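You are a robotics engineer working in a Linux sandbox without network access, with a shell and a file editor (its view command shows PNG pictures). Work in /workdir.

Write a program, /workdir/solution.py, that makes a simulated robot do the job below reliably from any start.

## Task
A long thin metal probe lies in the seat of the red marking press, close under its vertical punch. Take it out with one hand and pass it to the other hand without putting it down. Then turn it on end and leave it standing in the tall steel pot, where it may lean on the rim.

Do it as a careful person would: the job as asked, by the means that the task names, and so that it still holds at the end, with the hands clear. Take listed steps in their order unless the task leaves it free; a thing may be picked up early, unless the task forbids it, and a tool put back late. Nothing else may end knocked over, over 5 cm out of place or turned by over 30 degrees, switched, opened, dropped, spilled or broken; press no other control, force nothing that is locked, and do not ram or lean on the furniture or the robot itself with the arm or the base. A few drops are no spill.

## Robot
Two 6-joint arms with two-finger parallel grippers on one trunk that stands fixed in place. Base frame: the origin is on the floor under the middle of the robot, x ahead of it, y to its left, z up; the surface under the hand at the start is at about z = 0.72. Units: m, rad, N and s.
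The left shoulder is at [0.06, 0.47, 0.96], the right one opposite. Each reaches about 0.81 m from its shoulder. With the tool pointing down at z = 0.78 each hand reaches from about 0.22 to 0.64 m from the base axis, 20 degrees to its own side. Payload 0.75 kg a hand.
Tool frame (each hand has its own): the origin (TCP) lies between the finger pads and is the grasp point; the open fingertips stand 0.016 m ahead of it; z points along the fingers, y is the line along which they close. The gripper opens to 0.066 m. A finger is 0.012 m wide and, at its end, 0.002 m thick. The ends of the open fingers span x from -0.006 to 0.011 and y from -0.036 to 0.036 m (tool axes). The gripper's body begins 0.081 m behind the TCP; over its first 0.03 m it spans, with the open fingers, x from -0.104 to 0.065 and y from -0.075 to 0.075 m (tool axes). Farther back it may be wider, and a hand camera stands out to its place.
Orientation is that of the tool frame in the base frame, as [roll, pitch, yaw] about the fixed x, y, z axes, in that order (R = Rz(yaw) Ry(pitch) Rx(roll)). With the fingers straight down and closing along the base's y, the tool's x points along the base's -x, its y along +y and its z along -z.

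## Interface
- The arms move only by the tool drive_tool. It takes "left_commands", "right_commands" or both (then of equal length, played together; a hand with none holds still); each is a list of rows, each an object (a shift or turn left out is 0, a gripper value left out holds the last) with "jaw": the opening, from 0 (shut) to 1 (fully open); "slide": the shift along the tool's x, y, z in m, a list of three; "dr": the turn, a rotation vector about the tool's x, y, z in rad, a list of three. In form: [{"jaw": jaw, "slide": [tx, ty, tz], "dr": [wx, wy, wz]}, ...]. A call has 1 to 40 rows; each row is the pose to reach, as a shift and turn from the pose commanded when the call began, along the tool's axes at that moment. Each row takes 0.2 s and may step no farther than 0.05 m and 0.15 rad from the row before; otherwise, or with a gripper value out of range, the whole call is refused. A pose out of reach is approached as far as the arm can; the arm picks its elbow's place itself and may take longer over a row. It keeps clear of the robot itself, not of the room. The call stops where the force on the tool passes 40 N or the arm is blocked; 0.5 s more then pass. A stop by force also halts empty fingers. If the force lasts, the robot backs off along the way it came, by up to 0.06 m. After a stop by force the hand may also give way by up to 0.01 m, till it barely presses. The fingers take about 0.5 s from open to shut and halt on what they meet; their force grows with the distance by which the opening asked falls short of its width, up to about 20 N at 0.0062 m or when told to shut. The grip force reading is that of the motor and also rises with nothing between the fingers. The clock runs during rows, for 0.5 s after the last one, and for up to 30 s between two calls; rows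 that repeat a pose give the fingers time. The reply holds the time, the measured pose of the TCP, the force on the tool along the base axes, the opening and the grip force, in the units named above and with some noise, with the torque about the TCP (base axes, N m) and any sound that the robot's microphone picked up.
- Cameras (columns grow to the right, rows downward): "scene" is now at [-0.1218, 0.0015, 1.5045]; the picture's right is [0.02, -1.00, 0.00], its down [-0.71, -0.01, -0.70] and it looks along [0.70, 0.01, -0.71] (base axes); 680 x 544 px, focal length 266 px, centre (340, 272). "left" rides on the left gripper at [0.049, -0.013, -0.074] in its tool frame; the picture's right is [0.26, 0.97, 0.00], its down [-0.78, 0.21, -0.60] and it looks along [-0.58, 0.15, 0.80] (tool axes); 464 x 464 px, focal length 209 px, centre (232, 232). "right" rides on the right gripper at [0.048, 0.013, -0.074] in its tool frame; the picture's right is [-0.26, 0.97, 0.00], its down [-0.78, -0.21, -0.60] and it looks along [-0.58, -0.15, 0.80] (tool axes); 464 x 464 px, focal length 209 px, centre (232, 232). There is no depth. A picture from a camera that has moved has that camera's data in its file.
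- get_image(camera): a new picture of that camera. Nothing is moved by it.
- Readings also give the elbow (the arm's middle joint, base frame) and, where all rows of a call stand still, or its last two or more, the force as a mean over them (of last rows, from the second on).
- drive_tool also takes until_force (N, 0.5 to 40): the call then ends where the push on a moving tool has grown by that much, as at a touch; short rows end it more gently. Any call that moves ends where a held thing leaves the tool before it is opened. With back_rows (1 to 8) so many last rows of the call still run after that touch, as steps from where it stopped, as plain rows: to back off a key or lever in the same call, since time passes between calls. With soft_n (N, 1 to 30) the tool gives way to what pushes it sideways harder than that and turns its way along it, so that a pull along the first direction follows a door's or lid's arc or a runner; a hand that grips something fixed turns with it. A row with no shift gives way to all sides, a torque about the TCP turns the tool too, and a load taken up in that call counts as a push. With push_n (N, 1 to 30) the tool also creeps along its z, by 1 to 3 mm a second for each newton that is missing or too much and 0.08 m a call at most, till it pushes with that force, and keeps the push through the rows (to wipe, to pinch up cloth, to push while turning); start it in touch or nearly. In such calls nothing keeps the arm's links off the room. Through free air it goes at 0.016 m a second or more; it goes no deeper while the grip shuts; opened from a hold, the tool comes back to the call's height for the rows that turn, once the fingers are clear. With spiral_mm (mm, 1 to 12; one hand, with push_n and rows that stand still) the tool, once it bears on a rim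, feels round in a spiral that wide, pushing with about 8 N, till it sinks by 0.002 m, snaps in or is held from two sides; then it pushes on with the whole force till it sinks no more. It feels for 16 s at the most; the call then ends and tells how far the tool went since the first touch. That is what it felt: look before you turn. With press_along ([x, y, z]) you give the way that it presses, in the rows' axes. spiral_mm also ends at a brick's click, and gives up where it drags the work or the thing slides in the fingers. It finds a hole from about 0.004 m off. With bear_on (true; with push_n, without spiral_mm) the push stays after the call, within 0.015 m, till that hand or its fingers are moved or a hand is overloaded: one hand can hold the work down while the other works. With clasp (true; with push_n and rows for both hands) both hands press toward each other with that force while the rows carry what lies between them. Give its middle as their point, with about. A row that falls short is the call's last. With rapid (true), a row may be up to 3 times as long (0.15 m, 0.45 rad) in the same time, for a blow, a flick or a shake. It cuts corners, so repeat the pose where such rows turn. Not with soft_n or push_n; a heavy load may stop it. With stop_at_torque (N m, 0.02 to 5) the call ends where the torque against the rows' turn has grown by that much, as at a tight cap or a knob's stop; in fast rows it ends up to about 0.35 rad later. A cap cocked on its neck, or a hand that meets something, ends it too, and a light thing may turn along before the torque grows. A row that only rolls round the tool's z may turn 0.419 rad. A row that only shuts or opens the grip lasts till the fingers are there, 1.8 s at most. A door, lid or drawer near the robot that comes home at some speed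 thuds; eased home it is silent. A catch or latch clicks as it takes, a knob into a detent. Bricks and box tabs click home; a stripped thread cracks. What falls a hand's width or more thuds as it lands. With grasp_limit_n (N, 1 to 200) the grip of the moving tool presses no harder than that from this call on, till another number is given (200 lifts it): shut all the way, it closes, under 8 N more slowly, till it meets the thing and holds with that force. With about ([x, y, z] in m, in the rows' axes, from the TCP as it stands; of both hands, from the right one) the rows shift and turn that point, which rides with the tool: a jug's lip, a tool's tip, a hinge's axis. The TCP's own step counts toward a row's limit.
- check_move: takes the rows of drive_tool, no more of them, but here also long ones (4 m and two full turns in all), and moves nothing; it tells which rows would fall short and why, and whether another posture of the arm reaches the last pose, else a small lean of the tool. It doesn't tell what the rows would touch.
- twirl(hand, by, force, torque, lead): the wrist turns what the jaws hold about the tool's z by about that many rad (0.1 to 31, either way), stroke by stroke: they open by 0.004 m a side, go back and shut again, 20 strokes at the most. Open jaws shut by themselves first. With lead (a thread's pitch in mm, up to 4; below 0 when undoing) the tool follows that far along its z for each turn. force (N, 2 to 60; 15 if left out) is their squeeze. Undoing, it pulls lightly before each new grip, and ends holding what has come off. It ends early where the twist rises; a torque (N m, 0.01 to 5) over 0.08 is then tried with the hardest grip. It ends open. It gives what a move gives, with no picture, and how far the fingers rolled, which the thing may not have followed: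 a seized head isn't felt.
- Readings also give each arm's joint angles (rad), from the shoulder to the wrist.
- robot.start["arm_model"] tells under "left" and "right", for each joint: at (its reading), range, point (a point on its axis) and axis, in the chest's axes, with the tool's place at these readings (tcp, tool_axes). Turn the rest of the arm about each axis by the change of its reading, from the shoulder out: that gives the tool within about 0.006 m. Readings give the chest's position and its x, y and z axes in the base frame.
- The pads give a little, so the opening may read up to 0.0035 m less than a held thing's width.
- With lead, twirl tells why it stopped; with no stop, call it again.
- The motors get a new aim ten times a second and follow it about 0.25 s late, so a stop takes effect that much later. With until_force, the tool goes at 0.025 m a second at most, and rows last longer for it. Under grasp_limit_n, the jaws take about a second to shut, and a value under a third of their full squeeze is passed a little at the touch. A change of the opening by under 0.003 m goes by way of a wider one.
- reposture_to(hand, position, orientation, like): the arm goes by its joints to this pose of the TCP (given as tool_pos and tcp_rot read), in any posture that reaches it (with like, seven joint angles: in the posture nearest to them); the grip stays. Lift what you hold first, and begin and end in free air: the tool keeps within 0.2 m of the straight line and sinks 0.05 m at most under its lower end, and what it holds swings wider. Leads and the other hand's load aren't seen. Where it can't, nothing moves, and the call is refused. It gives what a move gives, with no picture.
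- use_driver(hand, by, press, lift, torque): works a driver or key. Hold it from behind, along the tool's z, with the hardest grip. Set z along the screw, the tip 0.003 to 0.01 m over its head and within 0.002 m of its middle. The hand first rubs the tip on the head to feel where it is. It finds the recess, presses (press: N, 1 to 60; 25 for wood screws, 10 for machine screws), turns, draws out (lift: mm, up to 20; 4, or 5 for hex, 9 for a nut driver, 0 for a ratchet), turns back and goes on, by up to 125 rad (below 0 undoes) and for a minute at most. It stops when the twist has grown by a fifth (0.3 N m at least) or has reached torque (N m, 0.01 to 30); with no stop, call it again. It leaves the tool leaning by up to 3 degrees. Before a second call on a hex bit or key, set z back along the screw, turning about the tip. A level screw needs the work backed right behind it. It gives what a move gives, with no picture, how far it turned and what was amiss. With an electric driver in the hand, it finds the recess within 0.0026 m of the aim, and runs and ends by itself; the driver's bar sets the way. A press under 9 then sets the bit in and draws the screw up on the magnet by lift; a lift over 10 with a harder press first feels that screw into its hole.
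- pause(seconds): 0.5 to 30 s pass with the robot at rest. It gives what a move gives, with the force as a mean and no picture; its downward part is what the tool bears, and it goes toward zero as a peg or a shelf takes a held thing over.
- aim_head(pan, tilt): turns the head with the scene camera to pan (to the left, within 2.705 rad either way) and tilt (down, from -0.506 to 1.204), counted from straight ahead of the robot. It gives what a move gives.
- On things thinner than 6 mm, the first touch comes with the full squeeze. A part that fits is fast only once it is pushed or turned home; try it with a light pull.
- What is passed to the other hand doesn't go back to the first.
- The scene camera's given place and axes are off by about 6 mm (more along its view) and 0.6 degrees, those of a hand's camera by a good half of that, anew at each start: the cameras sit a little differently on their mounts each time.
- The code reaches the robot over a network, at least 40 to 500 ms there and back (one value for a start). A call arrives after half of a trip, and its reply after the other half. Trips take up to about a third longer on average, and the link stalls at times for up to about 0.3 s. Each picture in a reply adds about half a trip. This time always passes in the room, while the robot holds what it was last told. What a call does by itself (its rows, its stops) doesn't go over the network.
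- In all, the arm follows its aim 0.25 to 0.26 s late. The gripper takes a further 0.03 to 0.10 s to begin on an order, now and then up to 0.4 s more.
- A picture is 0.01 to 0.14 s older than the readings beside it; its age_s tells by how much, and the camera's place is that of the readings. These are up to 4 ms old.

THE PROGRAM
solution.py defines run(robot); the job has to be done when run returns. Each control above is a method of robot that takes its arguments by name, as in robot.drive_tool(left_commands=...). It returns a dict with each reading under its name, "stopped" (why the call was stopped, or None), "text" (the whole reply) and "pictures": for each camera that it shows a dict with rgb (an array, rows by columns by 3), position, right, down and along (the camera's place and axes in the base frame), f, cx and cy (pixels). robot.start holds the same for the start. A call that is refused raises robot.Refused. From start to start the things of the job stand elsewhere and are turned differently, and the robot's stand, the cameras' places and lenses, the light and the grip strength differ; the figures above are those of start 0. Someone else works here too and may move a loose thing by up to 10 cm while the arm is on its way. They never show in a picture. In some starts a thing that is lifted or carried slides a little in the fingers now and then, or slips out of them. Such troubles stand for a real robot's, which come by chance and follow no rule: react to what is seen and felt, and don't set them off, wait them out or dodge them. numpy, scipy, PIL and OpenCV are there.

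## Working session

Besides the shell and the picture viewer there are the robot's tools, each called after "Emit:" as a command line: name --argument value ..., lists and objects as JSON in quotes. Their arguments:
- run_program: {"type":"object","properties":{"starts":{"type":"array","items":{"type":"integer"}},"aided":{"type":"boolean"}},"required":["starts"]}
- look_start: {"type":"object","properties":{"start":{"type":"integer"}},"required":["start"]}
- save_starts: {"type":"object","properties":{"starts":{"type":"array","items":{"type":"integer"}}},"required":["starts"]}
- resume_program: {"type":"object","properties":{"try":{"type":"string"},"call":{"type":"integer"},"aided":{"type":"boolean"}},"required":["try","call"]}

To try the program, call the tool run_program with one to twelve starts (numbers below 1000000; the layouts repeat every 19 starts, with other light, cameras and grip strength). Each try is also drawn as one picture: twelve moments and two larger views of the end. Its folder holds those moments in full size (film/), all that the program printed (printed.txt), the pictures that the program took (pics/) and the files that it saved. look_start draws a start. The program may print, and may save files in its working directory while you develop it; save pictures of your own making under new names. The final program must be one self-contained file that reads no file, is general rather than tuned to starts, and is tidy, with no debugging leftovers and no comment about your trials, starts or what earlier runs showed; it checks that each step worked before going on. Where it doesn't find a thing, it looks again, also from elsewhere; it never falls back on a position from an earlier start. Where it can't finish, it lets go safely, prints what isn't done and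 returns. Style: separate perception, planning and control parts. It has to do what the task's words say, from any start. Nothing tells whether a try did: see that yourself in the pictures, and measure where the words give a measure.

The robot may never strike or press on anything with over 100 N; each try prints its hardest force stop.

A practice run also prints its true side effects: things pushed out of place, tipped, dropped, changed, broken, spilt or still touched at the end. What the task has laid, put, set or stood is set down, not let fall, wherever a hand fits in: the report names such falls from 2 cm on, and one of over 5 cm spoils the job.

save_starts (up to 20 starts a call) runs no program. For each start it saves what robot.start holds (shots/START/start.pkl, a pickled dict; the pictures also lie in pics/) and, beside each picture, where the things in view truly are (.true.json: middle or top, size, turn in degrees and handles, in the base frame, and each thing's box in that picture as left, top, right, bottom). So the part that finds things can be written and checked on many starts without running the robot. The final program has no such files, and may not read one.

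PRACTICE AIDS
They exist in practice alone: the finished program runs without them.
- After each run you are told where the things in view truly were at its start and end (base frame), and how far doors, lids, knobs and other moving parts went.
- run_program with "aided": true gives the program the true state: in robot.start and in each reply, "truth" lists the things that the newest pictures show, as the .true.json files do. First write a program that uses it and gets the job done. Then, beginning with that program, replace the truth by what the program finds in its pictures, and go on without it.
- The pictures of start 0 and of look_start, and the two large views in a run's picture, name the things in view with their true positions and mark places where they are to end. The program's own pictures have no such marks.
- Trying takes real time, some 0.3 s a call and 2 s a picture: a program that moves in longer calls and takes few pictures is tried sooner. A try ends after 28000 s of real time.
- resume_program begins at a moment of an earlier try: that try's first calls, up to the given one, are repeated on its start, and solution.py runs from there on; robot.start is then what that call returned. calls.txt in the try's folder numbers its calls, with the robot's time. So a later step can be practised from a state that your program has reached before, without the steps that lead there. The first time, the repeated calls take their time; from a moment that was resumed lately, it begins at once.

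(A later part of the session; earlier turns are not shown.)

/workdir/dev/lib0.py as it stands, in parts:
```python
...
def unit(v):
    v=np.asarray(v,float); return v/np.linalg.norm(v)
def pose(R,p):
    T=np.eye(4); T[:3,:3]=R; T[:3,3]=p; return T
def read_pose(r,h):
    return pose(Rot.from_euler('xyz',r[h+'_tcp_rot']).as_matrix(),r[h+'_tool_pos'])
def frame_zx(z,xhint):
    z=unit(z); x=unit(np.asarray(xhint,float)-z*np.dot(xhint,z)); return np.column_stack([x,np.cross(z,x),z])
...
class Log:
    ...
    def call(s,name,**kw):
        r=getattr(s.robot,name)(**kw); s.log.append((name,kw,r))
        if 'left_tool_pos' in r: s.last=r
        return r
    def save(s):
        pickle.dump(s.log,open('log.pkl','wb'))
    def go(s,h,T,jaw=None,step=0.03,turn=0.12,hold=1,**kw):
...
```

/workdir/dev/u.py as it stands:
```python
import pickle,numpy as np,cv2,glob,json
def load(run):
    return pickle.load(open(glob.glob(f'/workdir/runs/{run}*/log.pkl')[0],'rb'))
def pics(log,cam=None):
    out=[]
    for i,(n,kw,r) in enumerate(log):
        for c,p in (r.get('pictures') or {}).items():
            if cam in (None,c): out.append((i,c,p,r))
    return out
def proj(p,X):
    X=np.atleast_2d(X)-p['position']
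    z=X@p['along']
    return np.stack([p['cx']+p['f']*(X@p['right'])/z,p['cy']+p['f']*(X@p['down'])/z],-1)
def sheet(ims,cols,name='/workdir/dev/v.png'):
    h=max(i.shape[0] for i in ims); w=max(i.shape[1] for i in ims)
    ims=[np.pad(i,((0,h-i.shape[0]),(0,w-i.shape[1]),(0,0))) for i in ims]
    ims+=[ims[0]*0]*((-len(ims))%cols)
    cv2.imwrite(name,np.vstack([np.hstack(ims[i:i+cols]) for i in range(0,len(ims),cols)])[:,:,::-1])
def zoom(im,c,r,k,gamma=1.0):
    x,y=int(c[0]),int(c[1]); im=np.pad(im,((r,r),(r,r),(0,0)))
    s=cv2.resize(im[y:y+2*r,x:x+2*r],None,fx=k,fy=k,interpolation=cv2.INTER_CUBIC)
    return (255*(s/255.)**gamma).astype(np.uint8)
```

View /workdir/dev/v.png

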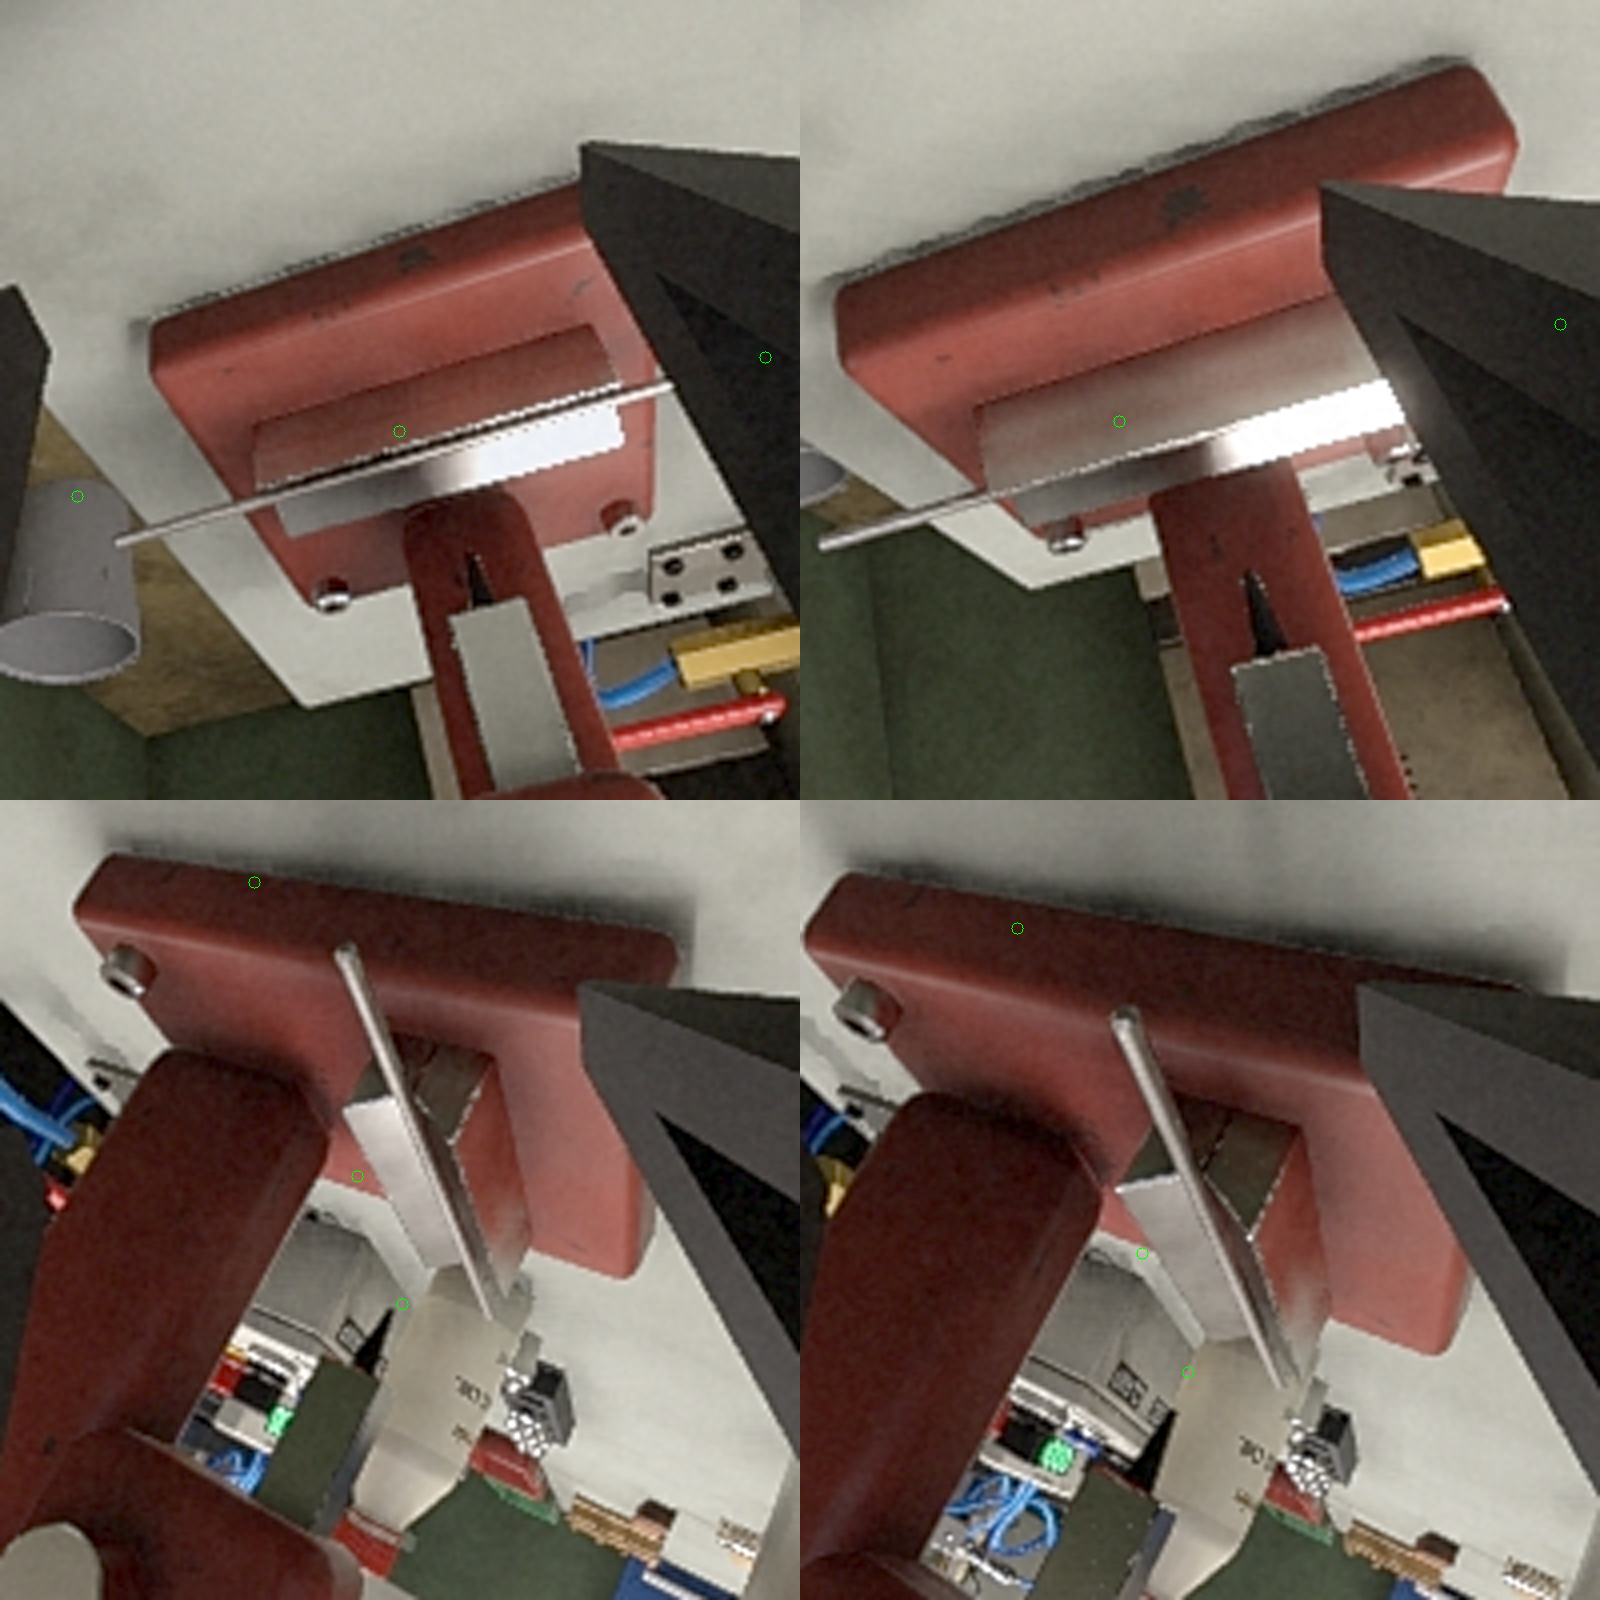

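```bash
cd /workdir/dev; cat > ba0.py <<'EOF'
from u import *
from scipy.optimize import least_squares
from scipy.spatial.transform import Rotation as Rot
L=load('002'); P=pics(L,'right')
obs={2:((260,235),(0,0),dict(R=(117,542),vftr=(255,487),vftl=(618,383),vfbr=(256,424),vfbl=(594,323),vbtr=(287,535),vbtl=(624,443),br=(333,600),bl=(628,525),tip=(472,553),rfr=(450,617),rfl=(525,598),tc=(303,707))),
3:((275,225),(800,0),dict(R=(820,545),vftr=(987,494),vfbr=(977,409),vbtr=(1030,535),br=(1067,545),tip=(1247,572),rfr=(1232,665),rfl=(1320,647),tc=(1030,589))),
6:((260,225),(0,800),dict(R=(345,950),L=(493,1318),vbtr=(345,1107),vftr=(450,1143),vfbr=(497,1057),vftl=(505,1297),br=(122,973),tip=(390,1310),rfr=(378,1383),rbr=(322,1358))),
7:((265,225),(800,800),dict(R=(1124,1018),L=(1288,1385),vbtr=(1117,1189),vftr=(1250,1237),vfbr=(1302,1123),br=(860,1012),tip=(1180,1393),rfr=(1157,1505),rbr=(1087,1465)))}
extra={6:dict(tc=(551-464,553-464)),7:dict(tc=(987-928,553-464))}
def model(m):
    vw,vl,vt,vb,bu,bv,bz,tz,rw,rz,tu,tv=m
    return dict(R=(0,-.0995,0),L=(0,.0995,0),vftr=(-vw,-vl,vt),vftl=(-vw,vl,vt),vfbr=(-vw,-vl,vb),vfbl=(-vw,vl,vb),vbtr=(vw,-vl,vt),vbtl=(vw,vl,vt),br=(bu,-bv,bz),bl=(bu,bv,bz),tip=(0,0,tz),rfr=(-rw,-rw,rz),rfl=(-rw,rw,rz),rbr=(rw,-rw,rz),tc=(tu,tv,-0.042))
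m0=[.015,.05,.005,-.02,.08,.05,-.015,.04,.01,.06,.25,-.115]
c0=np.array([0.63,-0.185,0.762])
def cam(p,d):
    R=np.column_stack([p['right'],p['down'],p['along']]); R=Rot.from_rotvec(d[:3]).as_matrix()@R
    return dict(p,right=R[:,0],down=R[:,1],along=R[:,2],position=p['position']+d[3:])
def res(x):
    M=model(x[:12]); out=[]
    for k,(j,(c,o,pts)) in enumerate(obs.items()):
        p=cam(P[j][2],x[12+6*k:18+6*k])
        for n,q in pts.items():
            px=np.array(c)-100+(np.array(q)-o+.5)/4
            out+=list(proj(p,c0+M[n])[0]-px)
        for n,q in extra.get(j,{}).items(): out+=list(proj(p,c0+M[n])[0]-q)
    return np.array(out)
s=least_squares(res,np.r_[m0,np.zeros(24)],loss='soft_l1')
print(np.round(s.x[:12],4), np.sqrt(np.mean(s.fun**2))); print(np.round(s.fun,1))
for k,j in enumerate(obs):
    d=s.x[12+6*k:18+6*k]; r=L[P[j][0]-1][2]; p=P[j][2]
    Rt=Rot.from_euler('xyz',r['right_tcp_rot']).as_matrix(); tcp=np.array(r['right_tool_pos'])
    tcp2=p['position']+d[3:]+Rot.from_rotvec(d[:3]).apply(tcp-p['position'])
    print(j,'rot base',np.round(np.degrees(d[:3]),1),'rot tool',np.round(np.degrees(Rt.T@d[:3]),1),'cam shift',np.round(d[3:]*1e3,1),'tcp shift',np.round((tcp2-tcp)*1e3,1),r['right_joint angles'])
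pickle.dump({j:s.x[12+6*k:18+6*k] for k,j in enumerate(obs)},open('ba0.pkl','wb'))
EOF
python3 ba0.py
```

```text
[ 0.0133  0.0497  0.0055 -0.0172  0.0905  0.0555 -0.0106  0.0331  0.0086
  0.0531  0.2529 -0.1147] 0.7003468527505162
[-0.  -0.1  1.1  0.3  1.3  0.  -0.9  0.3 -0.6 -0.   0.6  0.1  0.3 -0.2
 -0.1  0.8  0.1  0.2 -0.6 -0.6  0.  -0.1 -0.5  0.  -0.2 -0.5  0.7  0.1
  0.8  0.6 -0.6 -0.2 -1.1 -2.1  0.2  0.   0.2 -0.7 -0.   0.8 -0.1  0.1
 -0.2  0.3 -0.  -0.1  0.1 -0.3  0.1  0.6  0.4  0.3  0.3 -0.   0.1  0.6
  0.7 -1.   0.2 -0.2 -0.6  0.1 -1.2 -1.  -0.5  0.7 -1.  -0.3 -1.  -0.8
  0.7 -0.3 -0.  -0.4  0.4  0.8 -0.   0.3 -1.3  3.6  0.6 -0.2  0.7  0.1
  0.2 -0.1]
2 rot base [ 3.5  2.  -3.4] rot tool [-2.5  2.   4.2] cam shift [ 2.4 -6.4 -0.3] tcp shift [-0.6 -6.4 -3.3] [0.621, 0.583, 0.0, 1.478, -0.18, 0.888, 0.723]
3 rot base [ 3.1  2.2 -4.4] rot tool [-0.3  2.1  5.4] cam shift [ 3.1 -8.7 -0.9] tcp shift [  0.4 -12.5  -4.7] [0.66, 0.642, 0.0, 1.641, -0.7, 0.508, 1.225]
6 rot base [ 3.2 -1.2 -4.8] rot tool [3.7 0.3 4.6] cam shift [  2.3 -11.9  -5. ] tcp shift [  9.2 -13.9  -0. ] [0.185, 0.613, 0.0, 1.763, 1.421, 0.358, -2.812]
7 rot base [ 3.5 -0.1 -4.9] rot tool [2.8 0.2 5.4] cam shift [  2.9 -13.3  -3.5] tcp shift [  9.4 -15.2   1.2] [0.222, 0.724, 0.0, 1.644, 1.41, 0.337, -2.786]
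```

```bash
cd /workdir/dev; cat > err0.py <<'EOF'
from u import *
from scipy.optimize import least_squares
from scipy.spatial.transform import Rotation as Rot
import itertools
def cam(p,d):
    R=np.column_stack([p['right'],p['down'],p['along']]); R=Rot.from_rotvec(d[:3]).as_matrix()@R
    return dict(p,right=R[:,0],down=R[:,1],along=R[:,2],position=p['position']+d[3:])
for s in range(19):
    d=pickle.load(open(f'../shots/{s}/start.pkl','rb'))
    for h in('scene','left','right'):
        p=d['pictures'][h]; T=json.load(open(f'../shots/{s}/pics/000_{h}.true.json'))['things']
        H,W=p['rgb'].shape[:2]
        T=[t for t in T if 'size' in t and 'box' in t and min(t['box'])>0 and t['box'][2]<W-1 and t['box'][3]<H-1]
        if len(T)<3: continue
        def res(x):
            q=cam(p,x); o=[]
            for t in T:
                C=np.array(list(itertools.product([-.5,.5],repeat=3)))*t['size']
                C=Rot.from_euler('z',t['yaw'],degrees=True).apply(C)+t['centre']
                u=proj(q,C); o+=list(np.r_[u.min(0),u.max(0)]-t['box'])
            return np.r_[o,x[3:]/0.02]
        S=least_squares(res,np.zeros(6),loss='soft_l1'); x=S.x
        if h=='scene':
            print(s,h,len(T),round(np.sqrt(np.mean(S.fun**2)),2),np.round(np.degrees(x[:3]),1),np.round(x[3:]*1e3)); continue
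        Rt=Rot.from_euler('xyz',d[h+'_tcp_rot']).as_matrix(); tcp=np.array(d[h+'_tool_pos'])
        tcp2=p['position']+x[3:]+Rot.from_rotvec(x[:3]).apply(tcp-p['position'])
        print(s,h,len(T),round(np.sqrt(np.mean(S.fun**2)),2),'rot tool',np.round(np.degrees(Rt.T@x[:3]),1),'cam',np.round(x[3:]*1e3),'tcp',np.round((tcp2-tcp)*1e3))
EOF
python3 err0.py
```

```text
0 scene 4 1.78 [0.6 0.4 0.2] [-7. -6. 13.]
0 left 3 3.86 rot tool [-6.8  0.2  0.4] cam [ 12. -17.  20.] tcp [12. -9. 22.]
1 scene 6 5.19 [ 0.4 -0.6  0.6] [ 3. -5.  1.]
1 left 7 3.71 rot tool [ 0.  -0.6  1. ] cam [-12.   2.  10.] tcp [-11.   1.  11.]
2 scene 4 2.96 [0.4 1.5 0.5] [ 0. -3. 44.]
4 scene 10 2.53 [0.2 1.2 0.9] [ 12. -11.  20.]
4 left 9 5.59 rot tool [-1.3  2.   3. ] cam [ 14. -17.  23.] tcp [ 12. -18.  22.]
5 scene 8 3.57 [-0.4  0.5  0.2] [7. 3. 8.]
5 left 8 8.2 rot tool [-1.4  2.4  6.1] cam [-4. 18.  8.] tcp [-6. 15.  6.]
7 scene 3 1.77 [-0.8  1.   0.8] [ 13. -13.  16.]
7 left 3 1.33 rot tool [ 1.1  0.1 -1.8] cam [-10.  -4.   7.] tcp [-10.  -4.   7.]
8 scene 3 1.91 [0.4 0.1 0.7] [-2. -9.  9.]
8 left 3 12.2 rot tool [11.7  8.5 -0.1] cam [17. 85. 82.] tcp [ 5. 69. 74.]
9 scene 3 1.34 [ 0.1 -0.   0. ] [ -3. -11.  11.]
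12 scene 4 3.09 [0.3 0.5 0.5] [-4. -2. 19.]
12 left 4 3.47 rot tool [-3.3  5.5  2.8] cam [18. -7. 45.] tcp [11. -5. 42.]
13 scene 3 1.83 [0.3 1.  0.3] [ 3.  0. 31.]
14 scene 4 2.51 [-0.4 -0.3  0.4] [ 1.  2. 12.]
14 left 3 3.95 rot tool [-3.4  4.2 -0. ] cam [  9. -11.  15.] tcp [ 3. -7. 13.]
14 right 4 10.98 rot tool [-3.   4.9 -1.7] cam [ 42. -50.  27.] tcp [ 35. -44.  22.]
15 scene 5 2.29 [-0.1  0.5 -0.1] [ 4. -0. 21.]
15 left 4 8.23 rot tool [-0.5 11.  -3.8] cam [ 62. -15.  89.] tcp [ 45. -11.  81.]
16 scene 9 1.87 [ 0.5  0.8 -0.1] [  2. -13.  17.]
16 left 9 8.8 rot tool [-1.6  5.5 -1.7] cam [21. -5. 34.] tcp [14. -1. 30.]
18 scene 4 2.67 [-0.3  0.8  0.4] [-3. -5. 28.]
18 left 3 4.79 rot tool [-1.7  4.7 -0.3] cam [35. -8. 48.] tcp [29. -5. 44.]
```

```bash
cd /workdir/dev; cat > kin0.py <<'EOF'
def rot(v):
    return Rot.from_rotvec(v).as_matrix()
def rotvec(R):
    return Rot.from_matrix(R).as_rotvec()
class Kin:
    J=[0,1,3,4,5,6]
    def __init__(s,start,h):
        m=start['arm_model'][h]; C=np.array(start['chest axes']).T; c=np.array(start['chest position'])
        s.at=np.array(m['at'])[s.J]; s.range=np.array(m['range'])[s.J]
        s.pt=np.array(m['point'])[s.J]@C.T+c; s.ax=np.array([unit(a) for a in np.array(m['axis'])[s.J]@C.T])
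        s.T0=pose(C@Rot.from_matrix(np.array(m['tool_axes']).T).as_matrix(),C@np.array(m['tcp'])+c)
    def fk(s,q,jac=False):
        R=np.eye(3); t=np.zeros(3); A=[];P=[]
        Rs=Rot.from_rotvec(s.ax*(np.asarray(q)-s.at)[:,None]).as_matrix()
        for a,p,Rj in zip(s.ax,s.pt,Rs):
            A.append(R@a); P.append(R@p+t)
            t=t+R@(p-Rj@p); R=R@Rj
        T=pose(R,t)@s.T0
        if not jac: return T
        A=np.array(A);P=np.array(P)
        return T,np.vstack([np.cross(A,T[:3,3]-P).T,A.T])
    def ik(s,T,q):
        q=np.array(q,float)
        for _ in range(60):
            F,J=s.fk(q,True); e=np.r_[T[:3,3]-F[:3,3],rotvec(T[:3,:3]@F[:3,:3].T)]
            if np.linalg.norm(e)<1e-5: return q
            d=J.T@np.linalg.solve(J@J.T+1e-5*np.eye(6),e); q+=d*min(1,0.4/np.abs(d).max())
        return None
EOF
cat > t1.py <<'EOF'
exec(open('lib0.py').read()); exec(open('kin0.py').read())
from u import *
L=load('002'); st=L[0][2]
K={h:Kin(st,h) for h in('left','right')}
cmd={h:read_pose(st,h) for h in K}; prev={h:np.array(st[h+'_joint angles'])[Kin.J] for h in K}
for n,kw,r in L[1:]:
    if n!='drive_tool': continue
    h=list(kw)[0].split('_')[0]; row=kw[h+'_commands'][-1]
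    cmd[h]=cmd[h]@pose(rot(row['dr']),row['slide'])
    q=np.array(r[h+'_joint angles'])[Kin.J]; F=K[h].fk(q); M=read_pose(r,h)
    qc=K[h].ik(cmd[h],q)
    print(h,'fkerr',np.round((F[:3,3]-M[:3,3])*1e3,1),'dq',np.round(q-prev[h],2),'lag',np.round((qc-q)*1e3))
    prev[h]=q
EOF
python3 t1.py
```

```text
right fkerr [-0.1 -0.1  0.4] dq [ 0.11 -0.    0.34 -0.23 -0.57  0.23] lag [ 3. 12.  5. -5. -4.  7.]
right fkerr [ 0.3 -0.6  0. ] dq [-0.1   0.34 -0.26  0.05 -0.05 -0.12] lag [-0. 10. -8. -2. -1. -1.]
right fkerr [ 0.1 -0.4  0.2] dq [ 0.04  0.06  0.16 -0.52 -0.38  0.5 ] lag [ 5. 15.  2. -9.  1.  9.]
right fkerr [-0.1 -0.  -0.2] dq [-0.28 -0.12  0.3   1.14 -0.38 -1.2 ] lag [ -6. -27.   8.   3.  -9.  -2.]
right fkerr [-0.6 -0.3 -0.4] dq [-0.19 -0.04  0.01  1.03  0.23 -2.61] lag [  0. -26. -11. -22.  -7.  12.]
right fkerr [ 0.   0.1 -0.1] dq [ 0.    0.13 -0.19 -0.06  0.   -0.22] lag [ 4.  7. -6. -9. -9. -1.]
right fkerr [0.1 0.4 0.5] dq [ 0.04  0.11 -0.12 -0.01 -0.02  0.03] lag [  2.   9.  -7.  -4. -11.   6.]
left fkerr [-0.  -0.1 -0.2] dq [-0.06  0.3  -0.09  0.   -0.21 -0.07] lag [ -4.   7.  -3.  -1. -10.  -1.]
left fkerr [-0.1 -0.8  0.5] dq [-0.09  0.25 -0.27  0.    0.02 -0.09] lag [-3.  3.  4. -2. -7. -0.]
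left fkerr [-0.2 -0.3 -0.2] dq [ 0.06 -0.46  1.13 -1.97 -1.33  1.36] lag [ -2. -26.   9.   9.   1. -16.]
```

```bash
cd /workdir; cat > dev/e2.py <<'EOF'
def run(robot):
    L=Log(robot)
    try:
        def look(h,p,z,x,jaw=None):
            L.go(h,pose(frame_zx(z,x),p),jaw=jaw); L.call('get_image',camera=h)
        for p,z,x in [
            ([0.45,-0.10,0.95],[0.3,-0.2,-1],[-1,0,0]),
            ([0.52,-0.05,0.86],[0.4,-0.2,-1],[-1,0.8,0]),
            ([0.50,-0.19,0.86],[0.35,0,-1],[-1,0,0]),
            ([0.50,-0.32,0.88],[0.3,0.3,-1],[-1,-0.6,0]),
            ([0.58,-0.37,0.88],[0.2,0.4,-0.9],[-0.3,-1,0]),
            ([0.64,-0.37,0.86],[0.3,0.5,-0.8],[0.2,-1,0]),
            ([0.60,-0.38,0.80],[0.25,0.85,-0.45],[0,-1,0]),
            ([0.61,-0.33,0.785],[0.25,0.85,-0.45],[0,-1,0]),
            ([0.615,-0.305,0.78],[0.25,0.85,-0.45],[0,-1,0]),
            ([0.56,-0.38,0.86],[0.25,0.85,-0.45],[0,-1,0]),
            ]:
            look('right',p,z,x)
        T=pose(frame_zx([0.2,0.2,-1],[-1,0,0]),[0.35,-0.15,0.85])
        L.go('right',T)
        for j in (1,0.7,0.4,0.2,0.0):
            L.go('right',T,jaw=j,hold=3); L.call('get_image',camera='right')
        T=pose(frame_zx([0.0,0.0,-1],[-1,0,0]),[0.33,0.3,0.85])
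        L.go('left',pose(T[:3,:3],[0.33,0.3,1.0]))
        L.go('left',T)
        for j in (1,0.7,0.4,0.2,0.0):
            L.go('left',T,jaw=j,hold=3); r=L.call('get_image',camera='left')
        L.call('get_image',camera='scene')
    finally:
        L.save()
EOF
cat dev/lib0.py dev/e2.py > solution.py
```

```text
(no output)
```

Emit:
run_program --starts '[0]'

```text
start 0: the program ran to its end; ended at 47 s after 44 calls; force stops 0; side effects: none; picture: runs/003_start0/film.png
truly, at the start (base frame, m): metal probe middle [0.63, -0.185, 0.762], turned -90.0 degrees; steel pot middle [0.477, 0.102, 0.775], turned -72.0 degrees; press lever middle [0.634, -0.219, 1.01], turned to -0.0 degrees (shut 0.0, open 85.0); press ram middle [0.63, -0.185, 0.892], slid to -0.0 (shut 0.0, open 0.038); lid middle [0.665, 0.018, 0.863], turned -90.0 degrees; oil bottle middle [0.665, 0.018, 0.794], turned -90.0 degrees
truly, at the end (base frame, m): metal probe middle [0.63, -0.185, 0.762], turned -90.0 degrees; steel pot middle [0.477, 0.102, 0.775], turned -72.0 degrees; chip brush middle [0.483, 0.51, 0.727], turned -84.0 degrees; press ram middle [0.63, -0.185, 0.892], slid to -0.0 (shut 0.0, open 0.038); press lever middle [0.634, -0.219, 1.01], turned to -0.0 degrees (shut 0.0, open 85.0); collet middle [0.65, 0.268, 0.741], turned -90.0 degrees; collet middle [0.65, 0.232, 0.741], turned -90.0 degrees; collet rack middle [0.65, 0.213, 0.731], turned -90.0 degrees; collet middle [0.65, 0.195, 0.741], turned -90.0 degrees; oilstone middle [0.56, 0.55, 0.731], turned -95.0 degrees; lid middle [0.665, 0.018, 0.863], turned -90.0 degrees; oil bottle middle [0.665, 0.018, 0.794], turned -90.0 degrees; spanner middle [0.335, 0.675, 0.725],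 turned -90.0 degrees; collet middle [0.65, 0.088, 0.738], turned -90.0 degrees; spindle stop button middle [0.77, 0.345, 0.804], slid to -0.0 (shut 0.0, open 0.004); emergency stop middle [0.775, 0.285, 0.824], slid to 0.0 (shut 0.0, open 0.008)
truly, parts that move: press lever turns from 0 (shut) to 85 (open) degrees: -0 at the start, -0 to -0 on the way, -0 at the end; press ram slides from 0 (shut) to 38 (open) mm: -0 at the start, -0 to -0 on the way, -0 at the end; clamp valve turns from 0 (shut) to 60 (open) degrees: 0 at the start, 0 to 0 on the way, 0 at the end; pressure knob turns from 0 (shut) to 180 (open) degrees: 90 at the start, 90 to 90 on the way, 90 at the end; air supply valve turns from 0 (shut) to 90 (open) degrees: 90 at the start, 90 to 90 on the way, 90 at the end; probe feed button slides from 0 (shut) to 4 (open) mm: -0 at the start, -0 to -0 on the way, -0 at the end; spindle speed dial turns from 0 (shut) to 120 (open) degrees: 60 at the start, 60 to 60 on the way, 60 at the end; left bench drawer slides from 0 (shut) to 340 (open) mm: 0 at the start, 0 to 0 on the way, 0 at the end
ight t 16.7 stopped None err [-0.002   0.0016  0.0022] [ 0.007 -0.     0.004] q [-0.061, 0.965, 0.0, 1.36, 1.354, 1.105, -2.794] F [-19.2, -0.9, 8.3] pics []
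right t 17.9 stopped None err [-0.0014  0.0022  0.003 ] [ 0.005 -0.001  0.002] q [-0.009, 0.988, 0.0, 1.328, 1.381, 1.068, -2.775] F [-19.5, -0.8, 8.9] pics []
right t 20.0 stopped None err [-0.0003  0.004  -0.0147] [ 0.012  0.024 -0.003] q [-0.171, 0.726, 0.0, 1.62, 1.292, 1.18, -2.812] F [17.5, -1.6, -9.4] pics []
right t 24.4 stopped None err [ 0.0008 -0.003   0.0044] [ 0.004 -0.011 -0.   ] q [0.838, 0.276, 0.0, 1.965, -0.033, 0.614, 0.88] F [-9.7, -12.0, -0.1] pics []
right t 25.8 stopped None err [ 0.001  -0.0027  0.0046] [ 0.004 -0.011 -0.   ] q [0.838, 0.276, 0.0, 1.965, -0.033, 0.616, 0.881] F [-8.5, -11.3, 0.7] pics []
right t 27.7 stopped None err [ 0.001  -0.0021  0.0044] [ 0.004 -0.01  -0.002] q [0.838, 0.278, 0.0, 1.963, -0.033, 0.616, 0.883] F [-5.9, -9.1, 1.9] pics []
right t 29.5 stopped None err [ 0.0011 -0.0017  0.0046] [ 0.006 -0.011 -0.004] q [0.84, 0.278, 0.0, 1.962, -0.035, 0.616, 0.887] F [-6.3, -8.1, 1.8] pics []
right t 31.3 stopped None err [ 0.0011 -0.0015  0.0047] [ 0.004 -0.012  0.001] q [0.84, 0.278, 0.0, 1.962, -0.033, 0.616, 0.88] F [-3.8, -3.8, 2.7] pics []
right t 33.2 stopped None err [ 0.0002 -0.0013  0.0045] [ 0.004 -0.005  0.001] q [0.84, 0.279, 0.0, 1.96, -0.024, 0.621, 0.873] F [-9.3, -8.4, 1.0] pics []
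left t 35.4 stopped None err [ 0.0016 -0.0022 -0.0042] [0.006 0.017 0.002] q [0.562, -0.087, 0.0, 1.89, 0.005, 1.358, 0.562] F [13.0, -9.6, 3.6] pics []
left t 37.4 stopped None err [ 0.0034 -0.0039  0.0059] [-0.014 -0.011  0.002] q [0.564, 0.113, 0.0, 2.168, 0.007, 0.845, 0.559] F [1.7, -0.9, 6.6] pics []
left t 38.9 stopped None err [ 0.0031 -0.0037  0.0055] [-0.012 -0.01   0.002] q [0.562, 0.115, 0.0, 2.168, 0.009, 0.845, 0.559] F [2.0, -1.4, 5.8] pics []
left t 40.7 stopped None err [ 0.0026 -0.0033  0.0053] [-0.012 -0.009  0.002] q [0.562, 0.115, 0.0, 2.169, 0.009, 0.845, 0.559] F [-1.2, 0.2, 4.4] pics []
left t 42.5 stopped None err [ 0.0029 -0.0039  0.0042] [-0.016 -0.012  0.   ] q [0.562, 0.115, 0.0, 2.173, 0.01, 0.834, 0.555] F [-1.9, 1.1, 2.4] pics []
left t 44.3 stopped None err [ 0.0026 -0.0037  0.0039] [-0.016 -0.01   0.001] q [0.562, 0.115, 0.0, 2.175, 0.01, 0.834, 0.555] F [-0.8, 0.3, 3.1] pics []
left t 46.2 stopped None err [ 0.0019 -0.0029  0.0037] [-0.013 -0.007  0.   ] q [0.562, 0.117, 0.0, 2.175, 0.01, 0.84, 0.555] F [-5.7, 1.8, 0.7] pics []
```

```bash
cd /workdir/dev; python3 -c "
from u import *
L=load('003')
P=pics(L)[3:]
ims=[(255*(p['rgb']/255.)**0.75).astype(np.uint8) for i,c,p,r in P if c!='scene']
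sheet(ims[:11]+[ims[12],ims[14],ims[15],ims[17],ims[19]],4)
print([ (L[i-1][2][c+'_grip_width'],L[i-1][2][c+'_finger_force']) for i,c,p,r in P if c!='scene'])
"
```

```text
[(0.066, 0.1), (0.066, 0.1), (0.066, 0.0), (0.066, 0.0), (0.066, 0.1), (0.066, 0.1), (0.066, 0.0), (0.066, 0.1), (0.066, 0.0), (0.066, 0.1), (0.066, 0.1), (0.0461, 0.0), (0.0259, 0.0), (0.013, 0.0), (0.0, 15.5), (0.066, 0.0), (0.0461, 0.2), (0.0259, 0.1), (0.013, 0.1), (0.0, 16.0)]
```

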